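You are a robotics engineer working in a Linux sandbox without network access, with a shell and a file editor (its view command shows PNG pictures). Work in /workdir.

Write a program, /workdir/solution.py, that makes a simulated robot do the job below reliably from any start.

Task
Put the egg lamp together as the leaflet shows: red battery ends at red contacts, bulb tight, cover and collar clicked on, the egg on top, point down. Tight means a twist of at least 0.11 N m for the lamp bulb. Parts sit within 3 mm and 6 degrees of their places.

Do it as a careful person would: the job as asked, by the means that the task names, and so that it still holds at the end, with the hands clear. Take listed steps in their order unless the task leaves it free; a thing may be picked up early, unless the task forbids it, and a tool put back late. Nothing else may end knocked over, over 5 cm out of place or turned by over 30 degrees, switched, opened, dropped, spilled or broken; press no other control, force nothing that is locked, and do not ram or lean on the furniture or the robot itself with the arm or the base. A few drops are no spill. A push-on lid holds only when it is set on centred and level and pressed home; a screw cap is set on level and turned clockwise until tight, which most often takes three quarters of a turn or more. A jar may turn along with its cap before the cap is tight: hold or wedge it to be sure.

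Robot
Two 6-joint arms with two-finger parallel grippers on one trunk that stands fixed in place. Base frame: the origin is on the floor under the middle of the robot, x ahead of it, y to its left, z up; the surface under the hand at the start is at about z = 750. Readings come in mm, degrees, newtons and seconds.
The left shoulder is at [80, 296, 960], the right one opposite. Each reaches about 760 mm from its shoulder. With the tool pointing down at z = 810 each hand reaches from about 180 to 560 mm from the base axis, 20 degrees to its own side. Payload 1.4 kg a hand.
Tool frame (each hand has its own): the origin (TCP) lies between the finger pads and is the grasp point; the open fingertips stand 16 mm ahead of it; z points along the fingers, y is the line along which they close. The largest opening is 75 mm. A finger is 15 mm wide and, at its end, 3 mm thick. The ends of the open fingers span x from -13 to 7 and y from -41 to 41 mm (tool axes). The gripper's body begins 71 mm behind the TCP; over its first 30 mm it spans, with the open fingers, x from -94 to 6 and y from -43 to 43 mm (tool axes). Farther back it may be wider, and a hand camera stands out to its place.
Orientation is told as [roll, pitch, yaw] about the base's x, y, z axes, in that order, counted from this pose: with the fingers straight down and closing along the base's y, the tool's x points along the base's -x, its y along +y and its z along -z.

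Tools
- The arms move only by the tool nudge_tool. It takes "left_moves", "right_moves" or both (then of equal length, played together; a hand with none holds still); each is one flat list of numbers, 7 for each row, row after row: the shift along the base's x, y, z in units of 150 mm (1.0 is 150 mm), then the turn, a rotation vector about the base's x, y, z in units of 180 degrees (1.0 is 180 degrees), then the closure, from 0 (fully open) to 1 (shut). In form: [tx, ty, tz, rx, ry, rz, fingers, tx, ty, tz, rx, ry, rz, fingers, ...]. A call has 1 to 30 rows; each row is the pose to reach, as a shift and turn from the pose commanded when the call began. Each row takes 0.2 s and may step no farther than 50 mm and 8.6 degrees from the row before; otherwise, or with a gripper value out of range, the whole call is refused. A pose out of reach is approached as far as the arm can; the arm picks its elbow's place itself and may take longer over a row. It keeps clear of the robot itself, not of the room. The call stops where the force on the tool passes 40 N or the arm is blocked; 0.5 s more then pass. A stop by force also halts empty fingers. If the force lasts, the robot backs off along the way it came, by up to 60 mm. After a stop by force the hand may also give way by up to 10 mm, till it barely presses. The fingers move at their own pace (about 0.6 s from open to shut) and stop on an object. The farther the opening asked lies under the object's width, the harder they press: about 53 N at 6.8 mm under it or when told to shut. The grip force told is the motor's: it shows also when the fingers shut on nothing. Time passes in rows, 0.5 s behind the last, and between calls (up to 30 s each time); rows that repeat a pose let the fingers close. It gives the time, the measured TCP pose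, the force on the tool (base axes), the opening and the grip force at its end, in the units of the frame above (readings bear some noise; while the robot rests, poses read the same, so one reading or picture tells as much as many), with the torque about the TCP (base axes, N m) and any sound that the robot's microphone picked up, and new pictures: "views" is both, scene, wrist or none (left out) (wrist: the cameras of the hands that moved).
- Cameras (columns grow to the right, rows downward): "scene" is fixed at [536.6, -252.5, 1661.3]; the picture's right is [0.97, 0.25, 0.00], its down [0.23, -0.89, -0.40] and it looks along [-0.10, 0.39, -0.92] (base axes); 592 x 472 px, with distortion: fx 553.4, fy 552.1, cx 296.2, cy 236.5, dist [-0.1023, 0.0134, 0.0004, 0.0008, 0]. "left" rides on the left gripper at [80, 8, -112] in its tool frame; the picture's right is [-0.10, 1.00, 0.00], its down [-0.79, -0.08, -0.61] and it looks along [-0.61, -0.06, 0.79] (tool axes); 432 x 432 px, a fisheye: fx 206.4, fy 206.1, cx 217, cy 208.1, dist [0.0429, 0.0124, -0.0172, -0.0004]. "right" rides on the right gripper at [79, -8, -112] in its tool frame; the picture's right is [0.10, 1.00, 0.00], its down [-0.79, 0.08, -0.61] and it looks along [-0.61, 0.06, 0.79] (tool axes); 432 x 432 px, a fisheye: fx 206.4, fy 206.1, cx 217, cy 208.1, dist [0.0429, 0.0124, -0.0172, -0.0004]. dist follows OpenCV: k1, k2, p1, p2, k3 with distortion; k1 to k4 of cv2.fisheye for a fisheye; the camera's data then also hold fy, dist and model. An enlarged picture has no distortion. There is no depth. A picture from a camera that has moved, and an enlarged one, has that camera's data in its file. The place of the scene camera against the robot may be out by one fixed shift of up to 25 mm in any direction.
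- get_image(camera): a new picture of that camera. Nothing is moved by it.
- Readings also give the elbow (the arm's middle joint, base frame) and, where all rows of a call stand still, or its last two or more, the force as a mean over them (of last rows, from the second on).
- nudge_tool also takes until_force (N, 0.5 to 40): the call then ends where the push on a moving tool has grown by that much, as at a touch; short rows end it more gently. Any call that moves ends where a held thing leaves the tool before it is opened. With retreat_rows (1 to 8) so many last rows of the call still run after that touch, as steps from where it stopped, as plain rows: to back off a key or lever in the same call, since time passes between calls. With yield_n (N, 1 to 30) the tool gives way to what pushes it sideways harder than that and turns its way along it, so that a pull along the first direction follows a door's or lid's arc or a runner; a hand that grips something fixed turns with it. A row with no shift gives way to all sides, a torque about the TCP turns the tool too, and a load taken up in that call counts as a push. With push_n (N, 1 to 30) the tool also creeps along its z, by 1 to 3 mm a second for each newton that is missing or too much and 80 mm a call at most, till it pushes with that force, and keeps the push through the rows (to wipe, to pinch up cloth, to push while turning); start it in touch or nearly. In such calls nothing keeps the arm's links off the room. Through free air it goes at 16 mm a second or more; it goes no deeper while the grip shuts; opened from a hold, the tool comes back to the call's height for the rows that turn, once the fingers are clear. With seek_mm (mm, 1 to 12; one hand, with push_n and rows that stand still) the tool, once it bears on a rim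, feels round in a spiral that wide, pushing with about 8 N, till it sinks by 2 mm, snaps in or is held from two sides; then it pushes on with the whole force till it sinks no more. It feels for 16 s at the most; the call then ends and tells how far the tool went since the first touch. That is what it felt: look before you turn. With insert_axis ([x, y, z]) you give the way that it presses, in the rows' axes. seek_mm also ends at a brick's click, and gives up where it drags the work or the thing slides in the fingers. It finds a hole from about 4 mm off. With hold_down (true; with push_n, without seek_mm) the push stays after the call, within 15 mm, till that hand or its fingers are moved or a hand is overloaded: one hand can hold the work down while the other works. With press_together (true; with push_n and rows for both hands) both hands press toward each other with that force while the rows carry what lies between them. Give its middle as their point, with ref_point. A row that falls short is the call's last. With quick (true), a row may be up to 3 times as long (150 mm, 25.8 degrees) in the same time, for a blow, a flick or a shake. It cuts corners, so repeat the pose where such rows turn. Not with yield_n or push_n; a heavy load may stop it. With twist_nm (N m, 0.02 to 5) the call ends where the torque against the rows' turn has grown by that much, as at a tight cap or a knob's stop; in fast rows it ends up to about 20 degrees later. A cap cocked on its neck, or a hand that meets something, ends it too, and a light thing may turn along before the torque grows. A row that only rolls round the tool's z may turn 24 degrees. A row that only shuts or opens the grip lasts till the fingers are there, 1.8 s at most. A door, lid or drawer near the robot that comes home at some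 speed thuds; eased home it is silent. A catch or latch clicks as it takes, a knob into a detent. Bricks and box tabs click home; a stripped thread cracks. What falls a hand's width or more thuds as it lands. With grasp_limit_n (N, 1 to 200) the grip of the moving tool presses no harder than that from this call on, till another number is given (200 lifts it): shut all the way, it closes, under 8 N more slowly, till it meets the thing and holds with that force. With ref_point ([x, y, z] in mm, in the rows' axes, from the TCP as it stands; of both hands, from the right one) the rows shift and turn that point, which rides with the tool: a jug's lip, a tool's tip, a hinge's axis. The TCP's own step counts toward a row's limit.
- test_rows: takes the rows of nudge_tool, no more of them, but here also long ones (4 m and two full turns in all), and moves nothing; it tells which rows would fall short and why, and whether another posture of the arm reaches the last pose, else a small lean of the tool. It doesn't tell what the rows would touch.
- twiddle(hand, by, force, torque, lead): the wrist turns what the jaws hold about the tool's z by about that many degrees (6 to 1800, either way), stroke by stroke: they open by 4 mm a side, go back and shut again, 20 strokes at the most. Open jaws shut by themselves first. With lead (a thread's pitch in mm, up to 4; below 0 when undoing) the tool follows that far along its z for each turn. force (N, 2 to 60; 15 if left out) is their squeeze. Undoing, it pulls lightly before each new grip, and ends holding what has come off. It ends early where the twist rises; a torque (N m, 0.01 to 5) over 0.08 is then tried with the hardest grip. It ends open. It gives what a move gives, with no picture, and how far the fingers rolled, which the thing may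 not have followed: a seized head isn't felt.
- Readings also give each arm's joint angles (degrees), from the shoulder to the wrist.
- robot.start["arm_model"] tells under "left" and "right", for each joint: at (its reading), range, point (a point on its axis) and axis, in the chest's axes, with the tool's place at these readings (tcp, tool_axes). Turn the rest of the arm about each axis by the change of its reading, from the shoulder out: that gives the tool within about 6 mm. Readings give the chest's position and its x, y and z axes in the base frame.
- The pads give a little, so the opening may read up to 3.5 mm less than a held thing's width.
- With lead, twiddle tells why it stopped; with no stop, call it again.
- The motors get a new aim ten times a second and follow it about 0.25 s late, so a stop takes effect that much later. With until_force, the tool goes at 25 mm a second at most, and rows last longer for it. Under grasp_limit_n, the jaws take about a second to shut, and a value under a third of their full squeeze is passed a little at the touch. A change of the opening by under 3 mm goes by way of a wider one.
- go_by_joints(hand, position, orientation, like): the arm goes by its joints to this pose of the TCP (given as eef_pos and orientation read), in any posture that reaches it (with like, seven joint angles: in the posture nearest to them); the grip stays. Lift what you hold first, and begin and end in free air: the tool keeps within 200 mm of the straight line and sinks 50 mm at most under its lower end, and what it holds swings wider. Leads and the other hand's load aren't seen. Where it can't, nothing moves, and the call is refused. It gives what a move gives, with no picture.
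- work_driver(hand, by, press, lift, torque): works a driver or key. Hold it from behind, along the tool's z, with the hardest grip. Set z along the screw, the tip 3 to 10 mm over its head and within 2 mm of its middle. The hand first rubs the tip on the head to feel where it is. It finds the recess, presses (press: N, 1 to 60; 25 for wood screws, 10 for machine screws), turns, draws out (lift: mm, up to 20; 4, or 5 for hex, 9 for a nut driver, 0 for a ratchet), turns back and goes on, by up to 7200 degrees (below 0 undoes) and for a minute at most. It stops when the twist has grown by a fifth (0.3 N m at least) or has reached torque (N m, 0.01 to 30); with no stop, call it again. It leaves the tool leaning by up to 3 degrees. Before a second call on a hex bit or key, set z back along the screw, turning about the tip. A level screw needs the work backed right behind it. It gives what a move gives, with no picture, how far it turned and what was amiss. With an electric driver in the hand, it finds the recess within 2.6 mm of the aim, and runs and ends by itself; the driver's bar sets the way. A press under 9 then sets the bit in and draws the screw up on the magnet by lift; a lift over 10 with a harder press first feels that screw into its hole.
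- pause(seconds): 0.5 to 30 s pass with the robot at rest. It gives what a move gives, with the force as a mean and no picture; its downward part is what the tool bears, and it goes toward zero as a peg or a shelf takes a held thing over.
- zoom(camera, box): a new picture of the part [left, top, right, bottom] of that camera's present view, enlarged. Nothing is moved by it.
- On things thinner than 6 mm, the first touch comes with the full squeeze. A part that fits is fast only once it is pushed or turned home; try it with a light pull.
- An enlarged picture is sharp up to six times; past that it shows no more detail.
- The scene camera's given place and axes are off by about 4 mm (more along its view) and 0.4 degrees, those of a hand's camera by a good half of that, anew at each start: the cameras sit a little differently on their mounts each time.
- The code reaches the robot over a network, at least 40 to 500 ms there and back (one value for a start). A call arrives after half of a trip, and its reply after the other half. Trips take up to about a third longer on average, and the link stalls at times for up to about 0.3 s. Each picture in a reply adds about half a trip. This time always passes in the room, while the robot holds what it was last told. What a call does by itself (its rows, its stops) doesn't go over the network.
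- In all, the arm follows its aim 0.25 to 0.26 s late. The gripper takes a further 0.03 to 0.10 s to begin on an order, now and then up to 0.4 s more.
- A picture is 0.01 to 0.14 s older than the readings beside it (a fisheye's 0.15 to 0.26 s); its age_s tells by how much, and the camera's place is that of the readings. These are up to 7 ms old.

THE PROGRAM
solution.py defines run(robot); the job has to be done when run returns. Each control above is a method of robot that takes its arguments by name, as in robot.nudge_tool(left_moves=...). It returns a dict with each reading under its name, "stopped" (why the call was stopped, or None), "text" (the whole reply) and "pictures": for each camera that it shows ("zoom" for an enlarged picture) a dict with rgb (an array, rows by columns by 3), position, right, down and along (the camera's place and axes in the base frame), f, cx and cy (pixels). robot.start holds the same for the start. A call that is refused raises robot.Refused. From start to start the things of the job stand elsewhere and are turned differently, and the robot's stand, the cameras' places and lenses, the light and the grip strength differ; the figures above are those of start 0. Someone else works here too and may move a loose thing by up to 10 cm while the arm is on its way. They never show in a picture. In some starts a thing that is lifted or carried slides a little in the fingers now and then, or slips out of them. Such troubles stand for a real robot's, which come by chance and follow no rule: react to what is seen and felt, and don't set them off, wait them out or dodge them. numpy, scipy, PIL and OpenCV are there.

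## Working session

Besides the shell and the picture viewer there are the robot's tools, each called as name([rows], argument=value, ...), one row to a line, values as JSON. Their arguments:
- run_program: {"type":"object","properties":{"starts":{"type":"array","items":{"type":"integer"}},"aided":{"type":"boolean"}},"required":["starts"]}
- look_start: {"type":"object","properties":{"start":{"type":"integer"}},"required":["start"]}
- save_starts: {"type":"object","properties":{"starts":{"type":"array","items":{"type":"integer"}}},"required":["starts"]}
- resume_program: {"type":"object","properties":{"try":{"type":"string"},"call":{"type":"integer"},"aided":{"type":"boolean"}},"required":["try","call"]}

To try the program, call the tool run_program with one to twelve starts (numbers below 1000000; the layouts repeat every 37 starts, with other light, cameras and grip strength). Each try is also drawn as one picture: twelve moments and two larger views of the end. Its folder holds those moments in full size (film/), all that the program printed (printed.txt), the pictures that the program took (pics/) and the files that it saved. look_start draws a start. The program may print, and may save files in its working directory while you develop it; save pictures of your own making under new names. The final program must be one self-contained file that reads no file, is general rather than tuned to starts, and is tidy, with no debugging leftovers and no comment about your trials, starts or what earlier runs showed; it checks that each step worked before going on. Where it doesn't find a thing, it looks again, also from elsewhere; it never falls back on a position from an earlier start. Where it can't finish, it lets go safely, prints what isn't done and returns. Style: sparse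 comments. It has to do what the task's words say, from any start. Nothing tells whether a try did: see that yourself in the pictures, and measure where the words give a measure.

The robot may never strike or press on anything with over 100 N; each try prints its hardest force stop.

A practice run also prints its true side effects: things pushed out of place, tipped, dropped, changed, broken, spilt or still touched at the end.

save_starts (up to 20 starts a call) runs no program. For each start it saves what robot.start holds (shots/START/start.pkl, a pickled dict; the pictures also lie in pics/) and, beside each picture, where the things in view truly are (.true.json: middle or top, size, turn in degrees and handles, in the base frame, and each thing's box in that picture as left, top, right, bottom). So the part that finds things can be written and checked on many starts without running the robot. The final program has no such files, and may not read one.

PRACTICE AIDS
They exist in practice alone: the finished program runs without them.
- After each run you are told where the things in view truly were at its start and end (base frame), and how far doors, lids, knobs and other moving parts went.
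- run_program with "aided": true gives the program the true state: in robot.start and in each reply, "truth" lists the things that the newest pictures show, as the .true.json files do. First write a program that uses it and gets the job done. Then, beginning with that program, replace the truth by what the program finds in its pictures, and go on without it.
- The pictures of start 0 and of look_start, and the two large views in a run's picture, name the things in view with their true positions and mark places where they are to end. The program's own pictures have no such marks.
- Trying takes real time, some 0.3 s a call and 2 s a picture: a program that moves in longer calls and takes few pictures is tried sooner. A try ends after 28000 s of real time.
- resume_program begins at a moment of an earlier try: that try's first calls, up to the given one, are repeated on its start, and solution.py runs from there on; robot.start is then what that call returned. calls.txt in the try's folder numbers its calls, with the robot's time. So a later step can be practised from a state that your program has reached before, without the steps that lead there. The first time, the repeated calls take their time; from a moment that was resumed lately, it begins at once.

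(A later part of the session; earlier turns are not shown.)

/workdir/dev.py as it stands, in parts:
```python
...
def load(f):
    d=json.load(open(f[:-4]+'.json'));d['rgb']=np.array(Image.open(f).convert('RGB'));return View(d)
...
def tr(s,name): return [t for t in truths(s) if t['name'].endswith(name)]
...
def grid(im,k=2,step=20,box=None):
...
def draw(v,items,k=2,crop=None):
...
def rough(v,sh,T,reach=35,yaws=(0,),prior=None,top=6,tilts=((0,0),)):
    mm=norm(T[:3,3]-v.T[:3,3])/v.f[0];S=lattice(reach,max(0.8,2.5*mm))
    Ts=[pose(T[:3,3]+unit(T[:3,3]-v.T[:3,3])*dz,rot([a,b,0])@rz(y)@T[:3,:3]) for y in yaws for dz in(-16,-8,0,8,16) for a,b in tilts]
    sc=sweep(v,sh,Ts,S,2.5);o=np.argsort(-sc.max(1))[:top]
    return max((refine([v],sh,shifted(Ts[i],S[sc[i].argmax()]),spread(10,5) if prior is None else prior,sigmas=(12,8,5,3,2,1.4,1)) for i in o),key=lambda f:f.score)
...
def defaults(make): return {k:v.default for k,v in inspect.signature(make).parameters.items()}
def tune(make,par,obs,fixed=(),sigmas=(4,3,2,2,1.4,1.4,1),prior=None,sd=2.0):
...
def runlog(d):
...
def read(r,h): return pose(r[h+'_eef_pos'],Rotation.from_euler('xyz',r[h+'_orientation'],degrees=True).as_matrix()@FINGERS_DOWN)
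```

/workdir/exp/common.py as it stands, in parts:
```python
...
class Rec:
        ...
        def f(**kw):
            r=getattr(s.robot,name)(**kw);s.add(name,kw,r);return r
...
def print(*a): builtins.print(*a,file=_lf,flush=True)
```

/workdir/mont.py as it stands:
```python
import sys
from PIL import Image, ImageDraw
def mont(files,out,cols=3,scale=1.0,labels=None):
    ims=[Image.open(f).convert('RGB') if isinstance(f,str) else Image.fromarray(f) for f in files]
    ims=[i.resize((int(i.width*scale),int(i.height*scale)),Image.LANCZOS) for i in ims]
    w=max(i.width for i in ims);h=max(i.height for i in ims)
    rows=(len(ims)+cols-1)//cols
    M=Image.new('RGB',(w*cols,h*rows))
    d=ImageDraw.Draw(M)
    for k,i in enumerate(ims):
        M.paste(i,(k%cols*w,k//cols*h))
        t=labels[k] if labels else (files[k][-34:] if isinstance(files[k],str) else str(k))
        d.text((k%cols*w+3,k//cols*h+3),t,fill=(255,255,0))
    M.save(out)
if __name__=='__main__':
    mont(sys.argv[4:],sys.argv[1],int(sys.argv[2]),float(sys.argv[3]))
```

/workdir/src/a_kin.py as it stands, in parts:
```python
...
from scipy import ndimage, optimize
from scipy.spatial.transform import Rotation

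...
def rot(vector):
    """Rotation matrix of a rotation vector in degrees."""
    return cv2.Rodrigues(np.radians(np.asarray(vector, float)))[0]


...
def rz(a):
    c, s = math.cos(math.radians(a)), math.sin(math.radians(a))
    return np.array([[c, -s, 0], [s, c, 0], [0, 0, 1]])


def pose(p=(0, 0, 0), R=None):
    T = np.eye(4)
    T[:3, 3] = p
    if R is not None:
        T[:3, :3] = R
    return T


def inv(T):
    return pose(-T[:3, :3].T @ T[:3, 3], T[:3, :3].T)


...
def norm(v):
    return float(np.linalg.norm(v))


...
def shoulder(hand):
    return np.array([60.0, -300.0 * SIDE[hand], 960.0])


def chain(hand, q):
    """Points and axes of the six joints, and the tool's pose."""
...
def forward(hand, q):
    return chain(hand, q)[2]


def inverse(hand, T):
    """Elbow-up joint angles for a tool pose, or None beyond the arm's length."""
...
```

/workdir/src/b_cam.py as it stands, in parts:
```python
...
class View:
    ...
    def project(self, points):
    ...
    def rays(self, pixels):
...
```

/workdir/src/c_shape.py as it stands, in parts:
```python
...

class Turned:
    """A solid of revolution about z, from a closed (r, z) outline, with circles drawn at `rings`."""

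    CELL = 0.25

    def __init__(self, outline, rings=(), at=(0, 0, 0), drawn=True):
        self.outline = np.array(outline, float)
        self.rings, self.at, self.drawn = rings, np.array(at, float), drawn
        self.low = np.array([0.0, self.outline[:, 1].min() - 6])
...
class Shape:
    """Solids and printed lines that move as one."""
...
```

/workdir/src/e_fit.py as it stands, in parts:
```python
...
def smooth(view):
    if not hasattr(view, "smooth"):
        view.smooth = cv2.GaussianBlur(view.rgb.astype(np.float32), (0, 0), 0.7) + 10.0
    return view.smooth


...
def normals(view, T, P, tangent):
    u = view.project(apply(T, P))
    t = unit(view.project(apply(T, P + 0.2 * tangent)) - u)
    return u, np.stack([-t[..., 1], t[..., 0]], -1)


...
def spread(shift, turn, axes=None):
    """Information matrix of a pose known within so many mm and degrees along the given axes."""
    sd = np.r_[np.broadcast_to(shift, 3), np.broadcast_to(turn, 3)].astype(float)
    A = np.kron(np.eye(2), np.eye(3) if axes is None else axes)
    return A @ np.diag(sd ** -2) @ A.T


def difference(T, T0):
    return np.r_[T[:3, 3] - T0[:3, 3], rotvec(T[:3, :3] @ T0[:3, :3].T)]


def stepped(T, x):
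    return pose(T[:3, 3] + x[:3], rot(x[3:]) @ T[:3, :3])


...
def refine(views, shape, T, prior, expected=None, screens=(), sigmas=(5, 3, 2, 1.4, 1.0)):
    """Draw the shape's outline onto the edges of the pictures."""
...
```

View /workdir/tmp/a.png

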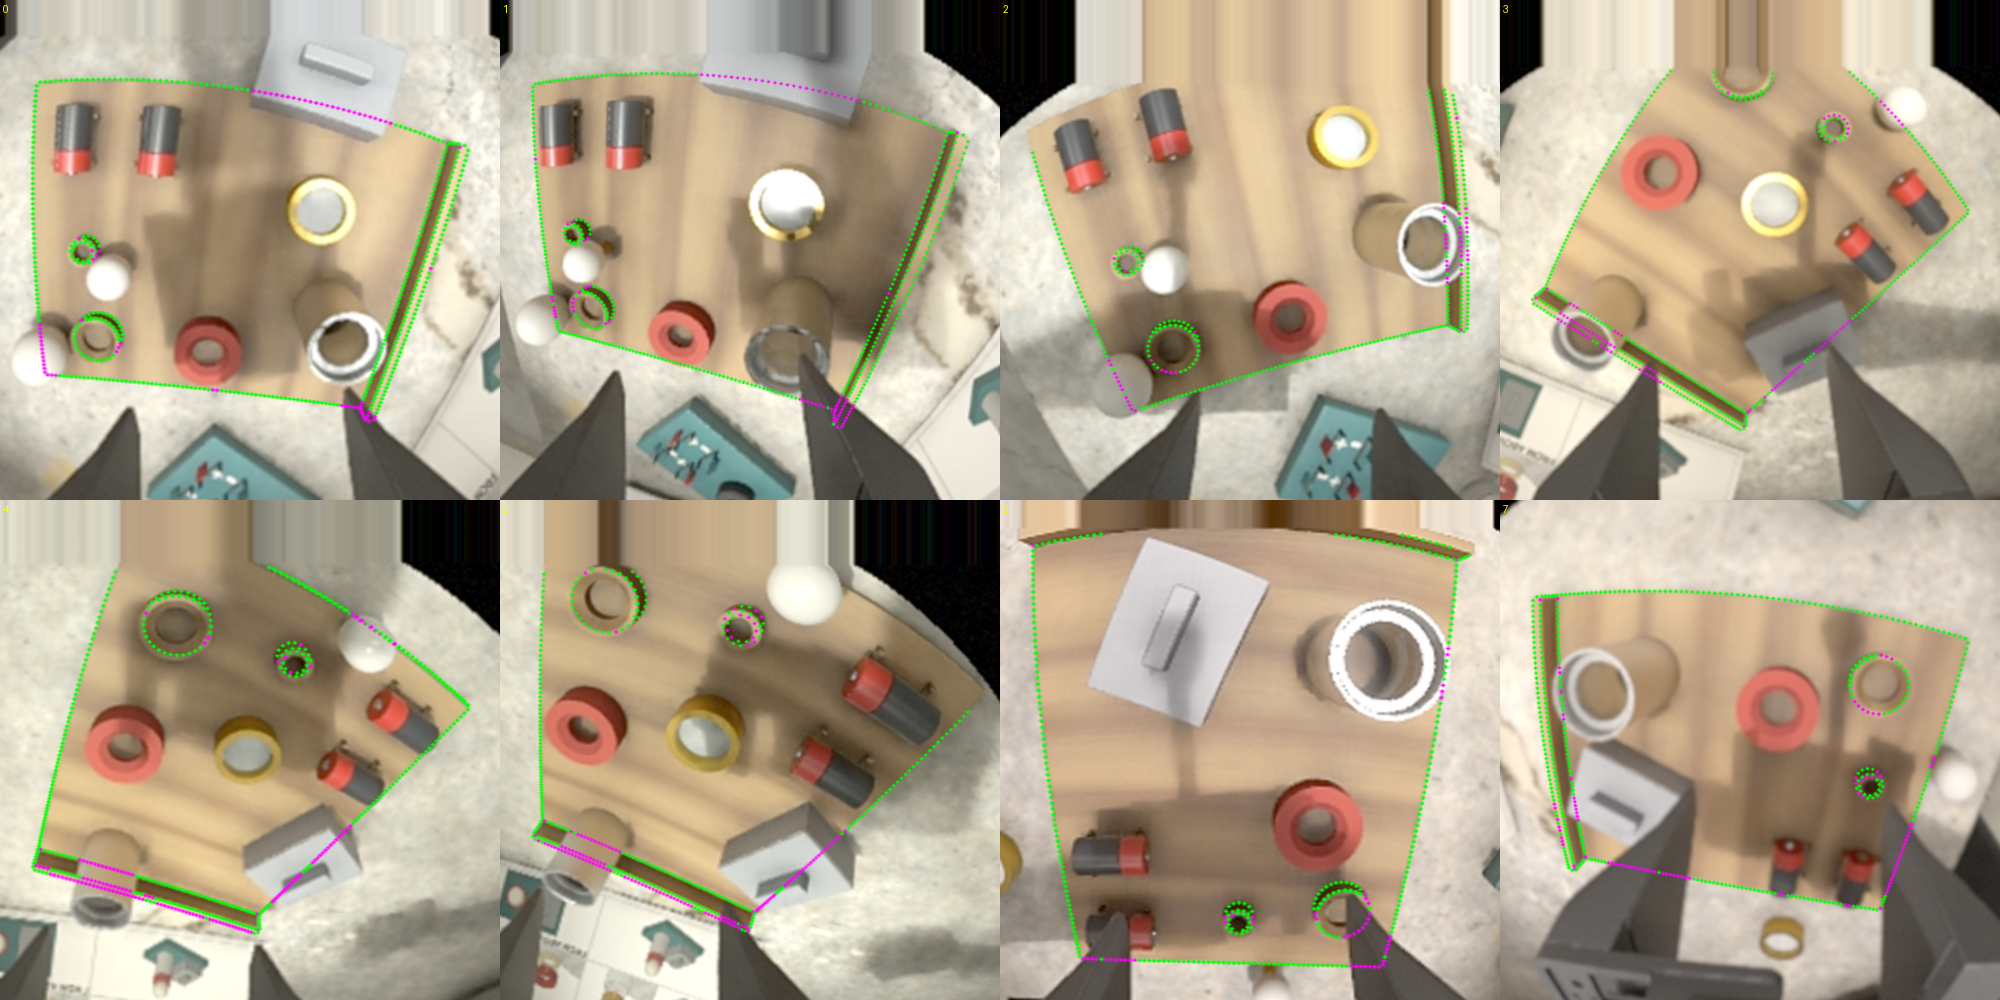

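```bash
cd /workdir; cat > g5.py <<'E'
from dev import *
D=pickle.load(open('tmp/boardfits.pkl','rb'))
for s in(0,3,14):
    b=tr(s,'board')[0];B0=pose(b['centre'][:2]+[750],rz(b['yaw']))
    for h in('left','right'):
        O=[d for d in D if d[0]==s and d[1]==h]
        M=inv(read(O[0][2],h))@O[0][3]
        def pred(x,d):
            q=inverse(h,read(d[2],h));return forward(h,q+x[:6])@stepped(M,x[6:12])
        def res(x,raw=False):
            B=stepped(B0,[x[12],x[13],0,0,0,x[14]]);R=[]
            for d in O:
                e=difference(d[3]@inv(pred(x,d))@B,d[4])
                C=np.linalg.inv(d[5])*4+np.diag([.3]*3+[.1]*3)**2
                R.append(e if raw else np.linalg.cholesky(np.linalg.inv(C)).T@e)
            if raw:return np.array(R)
            return np.r_[np.concatenate(R),x/np.r_[[4]*6,[1.5]*3,[.3]*3,.4,.4,.3]]
        x=optimize.least_squares(res,np.zeros(15),loss='soft_l1').x
        print(s,h,x[:6],x[6:12],x[12:],'rms',np.median(abs(res(x,True)),0))
        if s==0:
            for d,e in zip(O,res(x,True)):
                true=B0@inv(d[4])@d[3]@inv(M)
                print('  ',inverse(h,read(d[2],h)).round(0),difference(true,read(d[2],h)).round(1),e.round(1))
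E
python3 g5.py
```

```text
0 left [ 0.41  0.22 -0.05 -0.18  1.22 -1.59] [-1.58  2.53 -1.59 -0.44  0.06 -0.12] [-0.48  0.22 -0.12] rms [0.49 0.59 0.45 0.24 0.07 0.06]
   [11.  6. 93. 80. 90. 11.] [ 5.5  2.9  2.6  1.9  0.3 -1.7] [ 0.4 -1.4  0.8  0.3  0.5 -0. ]
   [27. 34. 61. 82. 90. -0.] [ 4.9  2.5  0.9  1.8 -0.7 -1.6] [-0.4 -0.2  0.6  0.2  0.   0. ]
   [27. 43. 61. 76. 90. -0.] [ 5.9  3.6  0.6  1.7 -0.7 -1.5] [ 0.9  0.6  0.4  0.2 -0.   0.3]
   [20. 38. 71. 71. 90. 42.] [ 0.4  3.1 -0.8  2.  -0.2 -1.7] [-0.5 -0.9 -0.5  0.5  0.   0. ]
   [17. 24. 88. 69. 90. 90.] [-3.2  1.4 -0.8  1.7  0.3 -1.8] [-1.1 -0.6 -0.4  0.4  0.3 -0.1]
   [26. 43. 62. 75. 90.  0.] [ 5.3  3.2 -0.   1.8 -0.6 -1.6] [ 0.2  0.3 -0.1  0.3  0.1  0.2]
   [ 34.  37.  71.  71.  90. -42.] [ 7.5 -1.1  0.4  1.3 -0.9 -1.7] [ 0.2  0.1 -0.2  0.2  0.2  0. ]
   [ 37.  24.  88.  69.  90. -89.] [ 4.5 -3.5  1.3  0.9 -1.1 -1.6] [-0.2  1.3  0.1  0.1 -0.   0.1]
   [ 27.   7. 105.  48.  90.  -0.] [ 4.7  1.4  0.8  2.2 -0.7 -1.3] [-0.6 -1.4 -0.6  0.4  0.1 -0.2]
   [ 41.  38.  69.  73. 111.  16.] [ 6.   1.4  3.4  1.9 -0.4 -1.6] [ 0.8 -0.3  0.7  0.2  0.2 -0. ]
   [ 12.  39.  68.  74.  70. -15.] [ 5.1  4.  -2.9  1.5 -0.9 -1.6] [ 0.7 -0.1 -0.7 -0.  -0.   0.1]
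   [27. 43. 61. 75. 89. -0.] [ 5.2  1.2  0.1  1.9 -0.8 -1.7] [ 0.5 -1.2  0.1  0.4 -0.1 -0. ]
0 right [ 1.67  3.31 -6.45 -1.18 -2.2   3.55] [11.33  0.54 -1.62  0.22 -1.61 -0.04] [ 1.1  18.11  3.01] rms [1.65 2.49 0.87 0.46 0.94 0.23]
   [43. 14. 89. 77. 90. 42.] [-9.7 18.8  3.6  5.2 -4.5 -4.6] [ 2.  -2.  -3.2  1.  -1.2  0.2]
   [45. 53. 29. 84. 89. -1.] [-15.6  10.7   1.4   5.7  -2.7  -3.9] [-0.5  1.  -2.6 -0.4 -0.5  0.3]
   [45. 60. 30. 75. 90.  0.] [-19.4   4.7   3.2   6.2  -3.2  -4.1] [-3.1 -3.3  0.2  0.  -1.   0.1]
   [ 51.  57.  36.  74.  91. -43.] [-13.4   8.2   2.4   6.3  -2.1  -4.2] [-0.6  1.  -1.  -0.5 -1.5 -0.2]
   [ 53.  50.  47.  78.  92. -92.] [-12.3  11.6   4.5   5.4  -2.7  -4.9] [-1.  -0.1 -1.4 -0.7 -3.3 -0.5]
   [45. 60. 30. 76. 90. -1.] [-19.4   5.2   2.4   6.1  -3.1  -4. ] [-3.7 -3.  -0.5  0.  -0.9  0.2]
   [39. 58. 35. 75. 89. 44.] [-12.6   7.3   5.    5.8  -3.8  -4. ] [ 0.  -3.2 -0.7  1.3 -0.8  0.5]
   [37. 50. 46. 78. 89. 92.] [-7.4  8.7  8.1  5.6 -4.6 -4.3] [ 1.3 -3.  -0.7  2.5 -2.   0.4]
   [45. 39. 59. 62. 90.  1.] [-9.8 13.4  8.6  6.  -2.6 -4. ] [ 1.3  0.2  0.3 -0.2 -0.5  0. ]
   [ 32.  58.  35.  75.  67. -13.] [ 8.2 17.  16.6  3.1 -2.3 -3.7] [16.5  9.7  6.3 -1.9 -0.3  0.8]
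   [ 58.  64.  21.  82. 113.  12.] [-21.9   8.8  -3.5   7.5  -2.2  -3.6] [-2.9 -0.3 -1.1  0.4 -0.3 -0.1]
   [45. 59. 31. 75. 91.  1.] [-19.4   5.6   3.    6.   -3.3  -4.1] [-3.1 -3.1 -0.1 -0.1 -1.1  0.1]
3 left [ 1.25  0.68 -0.49 -1.86  1.75 -0.69] [-0.15 -0.48  0.36 -0.14 -0.97  0.04] [ 2.59 -0.12 -0.18] rms [0.6  0.47 0.36 0.36 0.61 0.22]
3 right [ 2.28  0.55  0.86 -5.79  1.32 -3.51] [  8.85  -0.42 -12.85  -0.42  -1.02   0.02] [0.44 0.4  2.93] rms [0.77 0.84 1.2  0.37 0.33 0.14]
14 left [-0.25  0.25 -0.09  0.16  0.01 -1.06] [-2.28  0.44  0.08 -0.16  0.01 -0.04] [-0.49  0.15  0.06] rms [0.62 0.51 0.34 0.26 0.14 0.13]
14 right [-0.91  3.38 -5.79  5.6  -0.06  0.72] [-2.17  0.22  2.54  0.14 -0.1  -0.01] [-0.06  0.02 -1.  ] rms [0.69 0.62 0.84 0.29 0.34 0.15]
```

```bash
cd /workdir; cat > g5.py <<'E'
from dev import *
D=pickle.load(open(sys.argv[1],'rb'))
def grav(h,q):
    P,A,T=chain(h,q);m=[(P[1]+P[2])/2,(P[2]+P[3])/2,P[4],(P[4]+T[:3,3])/2-T[:3,0]*22];w=[1.2,1,.8,.7]
    return np.array([sum(np.cross(m[k]-P[j],[0,0,-9.8e-3*w[k]])@A[j] for k in range(min(j-1,3),4)) for j in range(1,5)])
for name,sd in dict(off=dict(),wshift=dict(ws=20),tshift=dict(ts=20),both=dict(ws=20,ts=20),wsg=dict(ws=20,g=.5),tsg=dict(ts=20,g=.5),all=dict(ws=20,ts=20,g=.5,wr=2)).items():
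  print(name)
  for s in(0,3,14):
    b=tr(s,'board')[0];B0=pose(b['centre'][:2]+[750],rz(b['yaw']))
    for h in('left','right'):
        O=[d for d in D if d[0]==s and d[1]==h]
        M=inv(read(O[0][2],h))@O[0][3]
        Q=[inverse(h,read(d[2],h)) for d in O];G=[grav(h,q) for q in Q]
        Ws=[np.linalg.cholesky(np.linalg.inv(np.linalg.inv(d[5])*4+np.diag([.3]*3+[.1]*3)**2)).T for d in O]
        def res(x,raw=False):
            B=stepped(B0,[x[12],x[13],0,0,0,x[14]]);R=[]
            for d,q,g,W in zip(O,Q,G,Ws):
                C=pose(shoulder(h)+x[15:18],rot([x[22],x[23],0]))@pose(-shoulder(h))@forward(h,q+x[:6]+np.r_[0,g*x[18:22],0])@stepped(M,x[6:12])
                e=difference(d[3]@inv(C)@B,d[4])
                R.append(e if raw else W@e)
            if raw:return np.array(R)
            return np.r_[np.concatenate(R),x/S]
        S=np.r_[[4]*6,[sd.get('ts',1.5)]*3,[.3]*3,.4,.4,.3,[sd.get('ws',.01)]*3,[sd.get('g',.001)]*4,[sd.get('wr',.001)]*2]
        o=optimize.least_squares(res,np.zeros(24),x_scale=S);x=o.x
        print(' ',s,h,round(o.cost),x[:6].round(1),'m',x[6:9].round(1),*(['w',x[15:18].round(1)] if 'ws' in sd else[]),*(['g',x[18:22]] if 'g' in sd else[]),'rms',np.sqrt((res(x,True)**2).mean(0)))
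E
export OMP_NUM_THREADS=1; python3 g5.py tmp/boardfits.pkl
```

```text
off
  0 left 28 [ 0.4  0.1  0.1 -0.2  1.2 -1.8] m [-1.7  2.4 -1.5] rms [0.61 0.84 0.49 0.33 0.19 0.12]
  0 right 721 [-0.2  3.3 -4.8 -1.3 -3.2  3.8] m [14.6  2.5 -9.9] rms [4.85 3.79 2.17 1.55 2.48 0.5 ]
  3 left 58 [ 1.3  0.7 -0.4 -1.8  1.7 -0.6] m [-0.4 -0.5 -0.1] rms [0.98 1.11 1.74 0.4  0.78 0.38]
  3 right 181 [ 2.3  0.8 -0.6 -4.5  1.3 -2.9] m [ 8.1 -1.  -8.9] rms [1.68 1.75 1.38 0.81 1.06 0.26]
  14 left 30 [-0.3  0.3 -0.2  0.2 -0.  -1.1] m [-2.2  0.7 -0. ] rms [0.69 0.82 0.43 0.37 0.18 0.16]
  14 right 194 [-1.   3.8 -6.7  6.2 -0.1  0.9] m [-1.2  0.1  3.1] rms [1.32 1.83 2.1  0.52 0.62 0.25]
wshift
  0 left 20 [ 0.2  0.4  0.8 -0.8  1.3 -1.8] m [-0.7  2.5 -2. ] w [ 2.  -3.4  4. ] rms [0.55 0.73 0.43 0.17 0.22 0.12]
  0 right 418 [-1.2  2.5 -7.5 -1.2 -3.2  4. ] m [ 4.5  3.2 -1.6] w [-25.9 -12.3 -14.5] rms [4.69 3.63 2.12 1.31 1.19 0.29]
  3 left 36 [ 0.6  0.6  0.  -2.9  1.7 -1.1] m [-2.2 -1.1  1.6] w [-8.2 -2.2  3.4] rms [0.49 0.99 1.74 0.38 0.53 0.32]
  3 right 53 [ 0.1  3.1 -3.9 -5.2  1.3 -2.8] m [ 3.7 -0.6  2. ] w [-33.5  -2.1  12. ] rms [1.34 1.05 0.76 0.17 0.43 0.2 ]
  14 left 23 [-0.1  0.6  0.   0.3 -0.  -1.1] m [-0.8  1.  -0.9] w [ 3.9 -0.6  1.5] rms [0.65 0.79 0.33 0.26 0.37 0.16]
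  14 right 182 [ 0.6  4.4 -6.7  5.5 -0.3  1.4] m [-1.7  0.4  4.6] w [  8.9 -14.4   5.7] rms [1.27 1.75 2.12 0.58 0.67 0.23]
tshift
  0 left 25 [ 0.4  0.2  0.1 -0.3  1.3 -1.5] m [-2.3  3.9 -2.1] rms [0.52 0.94 0.44 0.39 0.2  0.12]
  0 right 633 [-0.2  3.4 -4.1 -1.9 -3.4  3.5] m [ 17.2   4.7 -13.5] rms [4.51 4.1  2.38 1.75 2.45 0.53]
  3 left 58 [ 1.3  0.7 -0.4 -1.8  1.7 -0.7] m [-0.5 -0.7 -0.1] rms [0.97 1.11 1.74 0.39 0.79 0.37]
  3 right 142 [ 2.3  0.8  0.  -5.1  1.3 -2.9] m [  8.9  -0.9 -11.7] rms [1.8  1.68 1.43 0.83 1.03 0.28]
  14 left 29 [-0.3  0.3 -0.2  0.2 -0.  -1. ] m [-2.7  1.1 -0.1] rms [0.67 0.85 0.46 0.37 0.17 0.16]
  14 right 191 [-0.9  3.8 -6.8  6.3 -0.1  0.9] m [-1.3  0.   4.1] rms [1.34 1.84 2.09 0.53 0.6  0.25]
both
  0 left 16 [ 0.3  0.4  0.7 -0.6  1.4 -1.5] m [-0.8  4.2 -3.1] w [ 2.6 -3.3  2.5] rms [0.52 0.78 0.36 0.22 0.33 0.12]
  0 right 407 [-1.3  2.4 -7.4 -0.9 -3.3  3.6] m [ 6.1  5.1 -3.7] w [-23.9 -10.2 -16.7] rms [4.56 3.68 2.08 1.35 1.24 0.31]
  3 left 33 [ 0.5  0.5  0.3 -3.2  1.6 -1.2] m [-3.1 -1.9  2.8] w [-9.1 -1.9  5.1] rms [0.5  1.   1.73 0.35 0.58 0.31]
  3 right 48 [ 0.2  3.5 -4.  -5.6  1.3 -2.7] m [ 4.5 -0.9  4.5] w [-34.7  -4.1  16.9] rms [1.28 1.07 0.82 0.24 0.4  0.2 ]
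  14 left 23 [-0.1  0.6 -0.1  0.5 -0.  -1. ] m [-1.1  1.6 -1.5] w [ 4.1 -0.8  0.2] rms [0.63 0.82 0.34 0.27 0.4  0.16]
  14 right 172 [ 0.8  4.9 -6.8  4.7 -0.3  1.5] m [-2.4  0.4  8.8] w [  6.3 -18.7  13.5] rms [1.27 1.74 2.24 0.66 0.64 0.24]
wsg
  0 left 19 [ 0.2  0.2  1.3 -0.7  1.3 -1.7] m [-0.5  2.6 -1.3] w [ 2.9 -3.4  4.3] g [ 0.   -0.09  0.11  0.53] rms [0.54 0.68 0.46 0.16 0.24 0.12]
  0 right 412 [-1.2  3.9 -4.7 -2.8 -3.2  4. ] m [ 4.9  3.1 -0.9] w [-28.5 -14.1  -5.7] g [-0.07 -0.42  0.91 -0.38] rms [4.68 3.62 1.99 1.33 1.16 0.29]
  3 left 34 [ 0.7 -0.5  1.9 -2.8  1.7 -1. ] m [-2.4 -1.   0.3] w [-6.3 -2.1 -0.5] g [ 0.04 -0.29  0.14 -0.09] rms [0.48 1.03 1.7  0.41 0.53 0.32]
  3 right 48 [ 0.1  0.7 -2.7 -4.9  1.2 -2.8] m [ 3.1 -0.4  0.6] w [-32.1  -0.6   7.1] g [ 0.13 -0.1  -0.52 -0.09] rms [1.3  1.   1.04 0.18 0.46 0.21]
  14 left 22 [-0.2 -0.6 -0.4  0.6 -0.1 -1.1] m [-1.1  0.8 -0.6] w [ 5.3 -1.6 -1.7] g [ 0.05  0.13 -0.1   0.39] rms [0.58 0.79 0.32 0.27 0.34 0.16]
  14 right 163 [ 0.7  7.4 -5.   4.7 -0.1  1.4] m [-0.7 -0.1  3.6] w [  5.4 -16.6  17.5] g [-0.1  -0.47 -0.55 -0.73] rms [1.25 1.62 1.86 0.56 0.73 0.24]
tsg
  0 left 23 [ 0.5  1.3  0.4 -0.2  1.3 -1.4] m [-1.2  4.2 -3.7] g [-0.06 -0.15 -0.04 -0.52] rms [0.56 0.92 0.45 0.36 0.22 0.12]
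  0 right 588 [-0.2 -0.8 10.5 -5.5 -3.3  3.5] m [ 15.7   5.5 -14.5] g [ 0.17 -1.94  2.17  0.04] rms [4.45 4.12 2.21 1.63 2.16 0.52]
  3 left 39 [ 1.4 -2.7  3.4 -3.4  1.7 -0.7] m [-3.3 -1.1  0.3] g [ 0.16 -0.21  0.07  0.58] rms [0.71 1.23 1.76 0.34 0.68 0.32]
  3 right 112 [ 2.1 -6.2  7.7 -7.8  1.1 -2.9] m [  5.4   0.4 -12.4] g [ 0.39 -0.57 -0.31 -0.21] rms [1.59 1.65 1.74 0.55 0.88 0.24]
  14 left 27 [-0.3  0.7 -2.   0.4 -0.  -1. ] m [-2.7  1.2 -0.3] g [-0.01  0.29 -0.18 -0.21] rms [0.66 0.87 0.4  0.34 0.19 0.16]
  14 right 179 [-0.9  4.7 -6.7  7.   0.   0.8] m [-0.6 -0.3  2.4] g [-0.02 -0.19 -0.82 -0.13] rms [1.35 1.72 1.96 0.54 0.64 0.25]
all
  0 left 13 [ 0.6  0.8  1.4 -0.2  1.3 -1.1] m [-1.2  5.2 -5.5] w [ 3.6 -2.5 -2.9] g [ 0.01 -0.17 -0.11  0.23] rms [0.4  0.68 0.41 0.28 0.29 0.1 ]
  0 right 340 [-0.7  5.  -4.1 -3.1 -4.6  4.8] m [ 6.7  0.2 -6.7] w [-25.2 -12.4  -5.7] g [-0.07 -0.39  0.71 -0.2 ] rms [4.3  3.61 2.19 0.86 0.67 0.34]
  3 left 25 [ 0.8  1.2  1.2 -2.9  1.4 -0.8] m [-4.3  0.2  1.7] w [-10.7  -2.2   0.8] g [-0.02 -0.24  0.05  0.09] rms [0.51 0.87 1.56 0.21 0.59 0.31]
  3 right 40 [ 0.3  2.4 -4.3 -4.6  0.9 -2.3] m [ 5.2 -1.9  6.1] w [-34.1  -4.7  18.5] g [ 0.05 -0.14 -0.38  0.13] rms [1.29 0.99 1.02 0.25 0.33 0.19]
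  14 left 18 [-0.1  0.3 -0.4  0.9 -0.3 -0.8] m [-2.2  2.7 -4. ] w [ 4.5 -2.4 -6.8] g [ 0.05  0.09 -0.21  0.28] rms [0.39 0.74 0.36 0.25 0.27 0.13]
  14 right 149 [ 1.   7.9 -6.   4.  -0.5  1.8] m [-0.1 -1.5 12.3] w [  3.  -20.6  32.2] g [-0.14 -0.36 -0.16  0.22] rms [1.34 1.63 1.97 0.51 0.59 0.24]
```

```bash
cd /workdir; cat > g6.py <<'E'
from dev import *
for s in(0,3,14):
    L=runlog(f'runs/007_start{s}');Z=[(i,l) for i,l in enumerate(L) if 'zoom' in l[3]]
    for h,zs in(('left',Z[:4]),('right',Z[4:8])):
        tips=[];prof=[];hyp=[]
        for i,l in zs[:3]:
            r=L[i-1][2];v=load(l[3]['zoom']);v.T=inv(read(r,h))@v.T;w=r[h+'_width']/2
            g=smooth(v).mean(-1)-10
            for sg in(1,-1):
                u=v.project([5,sg*(w+1.5),16]);x,y=u.astype(int);pa=g[y-25:y+45,max(0,x-25):x+25];th=(np.percentile(pa,5)+np.median(pa[:12]))/2
                m=pa<th;lab,n=ndimage.label(m);m=lab==np.bincount(lab[m]).argmax();ys,xs=np.nonzero(m);k=ys<ys.min()+4
                tip=np.array([xs[k].mean()+max(0,x-25),ys.min()-.5+y-25]);tips.append((v.T[:3,3]-[0,sg*(w+1.4),0],v.rays(tip)))
        A=sum(np.eye(3)-np.outer(d,d) for o,d in tips);p=np.linalg.solve(A,sum((np.eye(3)-np.outer(d,d))@o for o,d in tips))
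        print(s,h,'tip',p,'tip-cam',p-v.T[:3,3],[round(norm(np.cross(p-o,d)),2) for o,d in tips])
L=runlog(f'runs/007_start3');Z=[(i,l) for i,l in enumerate(L) if 'zoom' in l[3]]
i,l=Z[6];r=L[i-1][2];v=load(l[3]['zoom']);v.T=inv(read(r,'right'))@v.T;pickle.dump((v,r['right_width']),open('tmp/fz.pkl','wb'))
i,l=Z[8];r=L[i-1][2];v2=load(l[3]['zoom'])
mont([grid(v.rgb),grid(load(L[Z[4][0]-1][3]['right']).rgb,3,20,(70,160,358,360))],'tmp/a.png',2)
E
python3 g6.py
```

```text
0 left tip [ 8.43 -3.29 13.6 ] tip-cam [-70.72 -10.36 125.42] [0.11, 0.08, 0.15, 0.14, 0.07, 0.25]
0 right tip [ 2.05 -0.77 24.86] tip-cam [-77.29   6.19 137.23] [2.44, 0.72, 0.36, 1.17, 5.57, 1.57]
3 left tip [11.4   1.86  9.79] tip-cam [-68.34  -5.11 121.7 ] [0.15, 0.17, 0.03, 0.13, 0.12, 0.15]
3 right tip [ 2.   -0.35 16.56] tip-cam [-76.8    7.16 129.08] [0.23, 0.17, 0.16, 0.14, 0.22, 0.22]
14 left tip [ 9.39 -1.91 12.99] tip-cam [-69.22  -8.79 124.69] [0.15, 0.28, 0.15, 0.18, 0.13, 0.14]
14 right tip [11.84 -0.13 11.6 ] tip-cam [-67.87   6.28 124.03] [0.66, 1.45, 0.66, 3.32, 0.54, 1.21]
```

View /workdir/tmp/a.png

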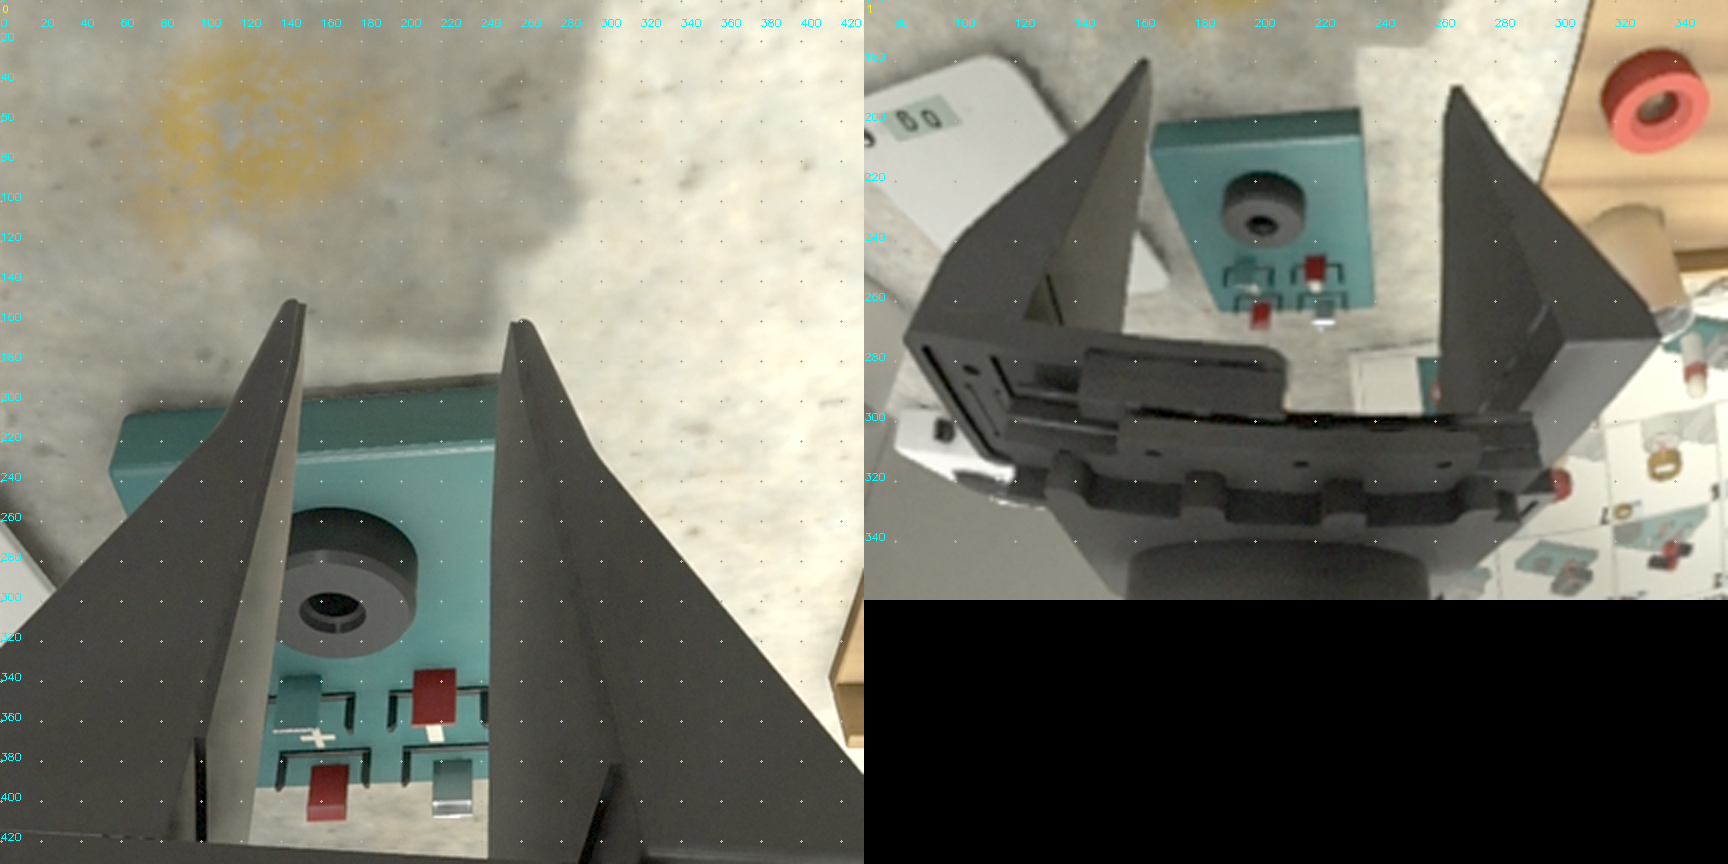

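```bash
cd /workdir; cat > g7.py <<'E'
from dev import *
v,w=pickle.load(open('tmp/fz.pkl','rb'));w/=2;v.T[:3,3]+=[4,.35,-.56]
def pl(v,u,k,c):
    d=v.rays(u);return v.T[:3,3]+d*(c-v.T[k,3])/d[:,k:k+1]
print(pl(v,[[142,150],[110,212],[50,272],[0,323]],0,6)+[0,w,0]);print(pl(v,[[265,160],[299,228],[360,300],[431,389]],0,6)-[0,w,0])
print(pl(v,[[152,151],[149,195],[141,280],[124,422],[103,369]],1,-w));print(pl(v,[[254,162],[247,202],[245,260],[244,428],[305,382]],1,w))
L=runlog(f'runs/007_start3');Z=[(i,l) for i,l in enumerate(L) if 'zoom' in l[3]]
l=L[Z[4][0]-1];f=load(l[3]['right']);f.T=v.T;w=l[2]['right_width']/2
print(pl(f,[[100,240],[83,273],[123,266]],0,6)+[0,w,0]);print(pl(f,[[325,253],[335,272],[303,273]],0,6)-[0,w,0]);print(pl(f,[[205,276],[230,297],[200,330]],0,4))
E
python3 g7.py | tr -d '\n' | tr -s ' '
```

```text
[[ 6. -2.25 15.5 ] [ 6. -6.87 -11.21] [ 6. -15.5 -31.16] [ 6. -21.09 -44.47]][[ 6. 2.77 15.69] [ 6. 8. -11.69] [ 6. 17.07 -32.83] [ 6. 24.79 -52.67]][[ 2.58 -13.05 21.15] [ -8.08 -13.05 16.29] [-19.37 -13.05 -4.67] [-21.06 -13.05 -44.05] [ 30.66 -13.05 -72.07]][[ 5.45 13.05 15.17] [ -7.08 13.05 15.25] [-16.09 13.05 2.07] [-32.7 13.05 -36.14] [ 17.9 13.05 -62.14]][[ 6. -22.21 -47.81] [ 6. -22.51 -68.79] [ 6. -4.59 -61.57]][[ 6. 23.23 -46.67] [ 6. 24.28 -59.77] [ 6. 5.01 -59.73]][[ 4. -4.61 -61.2 ] [ 4. 6.24 -71.3 ] [ 4. -5.68 -86.37]]
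```

```bash
cd /workdir; python3 - <<'E'
s=open('src/c_shape.py').read()
s=s.replace('class Turned:','''class Hull:
    """A convex solid that only hides things."""

    def __init__(self, corners):
        planes = np.unique(ConvexHull(corners).equations.round(4), axis=0)
        self.normals, self.offsets = planes[:, :3], planes[:, 3]

    def distance(self, P):
        return (P @ self.normals.T + self.offsets).max(-1)

    def hides(self, P, eye, margin):
        rate = (eye - P) @ self.normals.T + 1e-9
        t = (margin - P @ self.normals.T - self.offsets) / rate
        return np.where(rate < 0, t, 0).max(-1) < np.where(rate > 0, t, 1).min(-1)

    def edges(self, eye, step):
        return ()


class Turned:''',1)
open('src/c_shape.py','w').write(s)
s=open('src/a_kin.py').read()
s=s.replace('from scipy.spatial.transform','from scipy.spatial import ConvexHull\nfrom scipy.spatial.transform')
open('src/a_kin.py','w').write(s)
E
cat > g8.py <<'E'
from dev import *
def fing(t0=2.6,t1=7.4,z1=-11.4,t2=22.7,i1=0,x2=-17,w=37.5):
    L=[]
    for s in(1,-1): L+=[[(6,s*(w+t0),15),(6,s*(w+t1),z1)],[(6,s*(w+t1),z1),(6,s*(w+t2),-47)],[(6,s*(w+.2),16),(6,s*(w+2.3),16)]]+[[(6,s*(w+.2),16),(6,s*(w+2.3),16)]]*2+[[(5,s*w,16),(-7,s*(w+i1),16)],[(-7,s*(w+i1),16),(x2,s*w,0)]]
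    return Shape([],L,2.0)
obs=[]
for s in(0,3,14):
    L=runlog(f'runs/007_start{s}');Z=[(i,l) for i,l in enumerate(L) if 'zoom' in l[3]]
    for h,zs in(('left',Z[:4]),('right',Z[4:8])):
        i,l=zs[0];r=L[i-1][2];v=load(l[3]['zoom']);v.T=inv(read(r,h))@v.T
        F=rough(v,fing(),pose(),reach=8,prior=spread(4,.25));obs.append([v,F.T])
par=tune(fing,defaults(fing),obs,('w',),prior=spread(4,.05))
k=0
for s in(0,3,14):
    L=runlog(f'runs/007_start{s}');Z=[(i,l) for i,l in enumerate(L) if 'zoom' in l[3]]
    for h,zs in(('left',Z[:4]),('right',Z[4:8])):
        o=[]
        for i,l in zs[:2]:
          for f in(l[3]['zoom'],L[i-1][3][h]):
            r=L[i-1][2];v=load(f);v.T=inv(read(r,h))@v.T
            F=refine([v],fing(**{**par,'w':r[h+'_width']/2}),obs[k][1],spread(4,.25),pose());o+=[round(F.score,2),F.T[:3,3].round(1)]
        print(s,h,*o);k+=1
ims=[draw(v,[(fing(**par),T)],2,450) for v,T in obs[:2]]
def bulb(rs=6.8,z0=-9,r0=7,z1=4,z2=16,r3=9,z3=25,r1=14.5):
    return Shape([Turned([(0,-26.5),(rs-1,-26.5),(rs,-25),(rs,z0),(0,z0)]),Turned([(0,z0),(r0,z0),(r1,z1),(15,z2),(r3,z3),(0,26.5)])],step=1.5)
obs=[]
for s in(0,3,14):
    b=tr(s,'bulb')[0]
    for f in(sorted(glob.glob(f'runs/007_start{s}/pics/*zoom.png'))[-1],sorted(glob.glob(f'runs/005_start{s}/pics/*zoom.png'))[5]):
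        v=load(f);F=rough(v,bulb(),pose(b['centre']),tilts=((0,0),(7,0),(-7,0),(0,7),(0,-7)),reach=40);obs.append([v,F.T])
par=tune(bulb,defaults(bulb),obs,sigmas=(12,12,8,8,5,4,3,2,2,1.4,1.4,1))
mont(ims+[draw(v,[(bulb(**par),T)],2,450) for v,T in obs],'tmp/a.png',4)
E
python3 g8.py
```

```text
[0.92 0.92 0.92 0.94 0.93 0.94] t0=3.14, t1=7.76, z1=-10.77, t2=22.86, i1=0.42, x2=-18.19, w=37.50
0 left 0.91 [ 1.1 -3.6 -0.2] 0.95 [ 1.4 -3.8 -0.4] 0.95 [ 1.  -3.5 -0.1] 0.96 [ 1.4 -3.8 -0.9]
0 right 0.91 [-1.8  1.3  3.3] 0.95 [-1.4  0.9  2.5] 0.92 [-2.1  1.4  4.3] 0.93 [-1.7  1.   3.5]
3 left 0.92 [ 4.4  1.7 -4.5] 0.95 [ 4.5  1.4 -4.7] 0.95 [ 4.   1.6 -4.1] 0.94 [ 4.2  1.2 -4.4]
3 right 0.94 [-5.1 -0.2  2. ] 0.97 [-4.7 -0.7  1.4] 0.94 [-5.6 -0.1  2.9] 0.94 [-5.1 -0.6  2.1]
14 left 0.93 [ 2.4 -2.2 -1.1] 0.98 [ 2.7 -2.5 -1.4] 0.94 [ 2.  -2.3 -1. ] 0.95 [ 2.3 -2.6 -1.2]
14 right 0.94 [ 2.7  0.9 -0.2] 0.94 [ 2.9  0.5 -0.8] 0.9 [2.1 1.3 0.8] 0.81 [ 2.5  0.9 -0.3]
[0.35 0.93 0.27 0.92 0.85 0.95] rs=6.63, z0=-8.17, r0=6.92, z1=3.10, z2=18.03, r3=11.31, z3=24.85, r1=15.10
```

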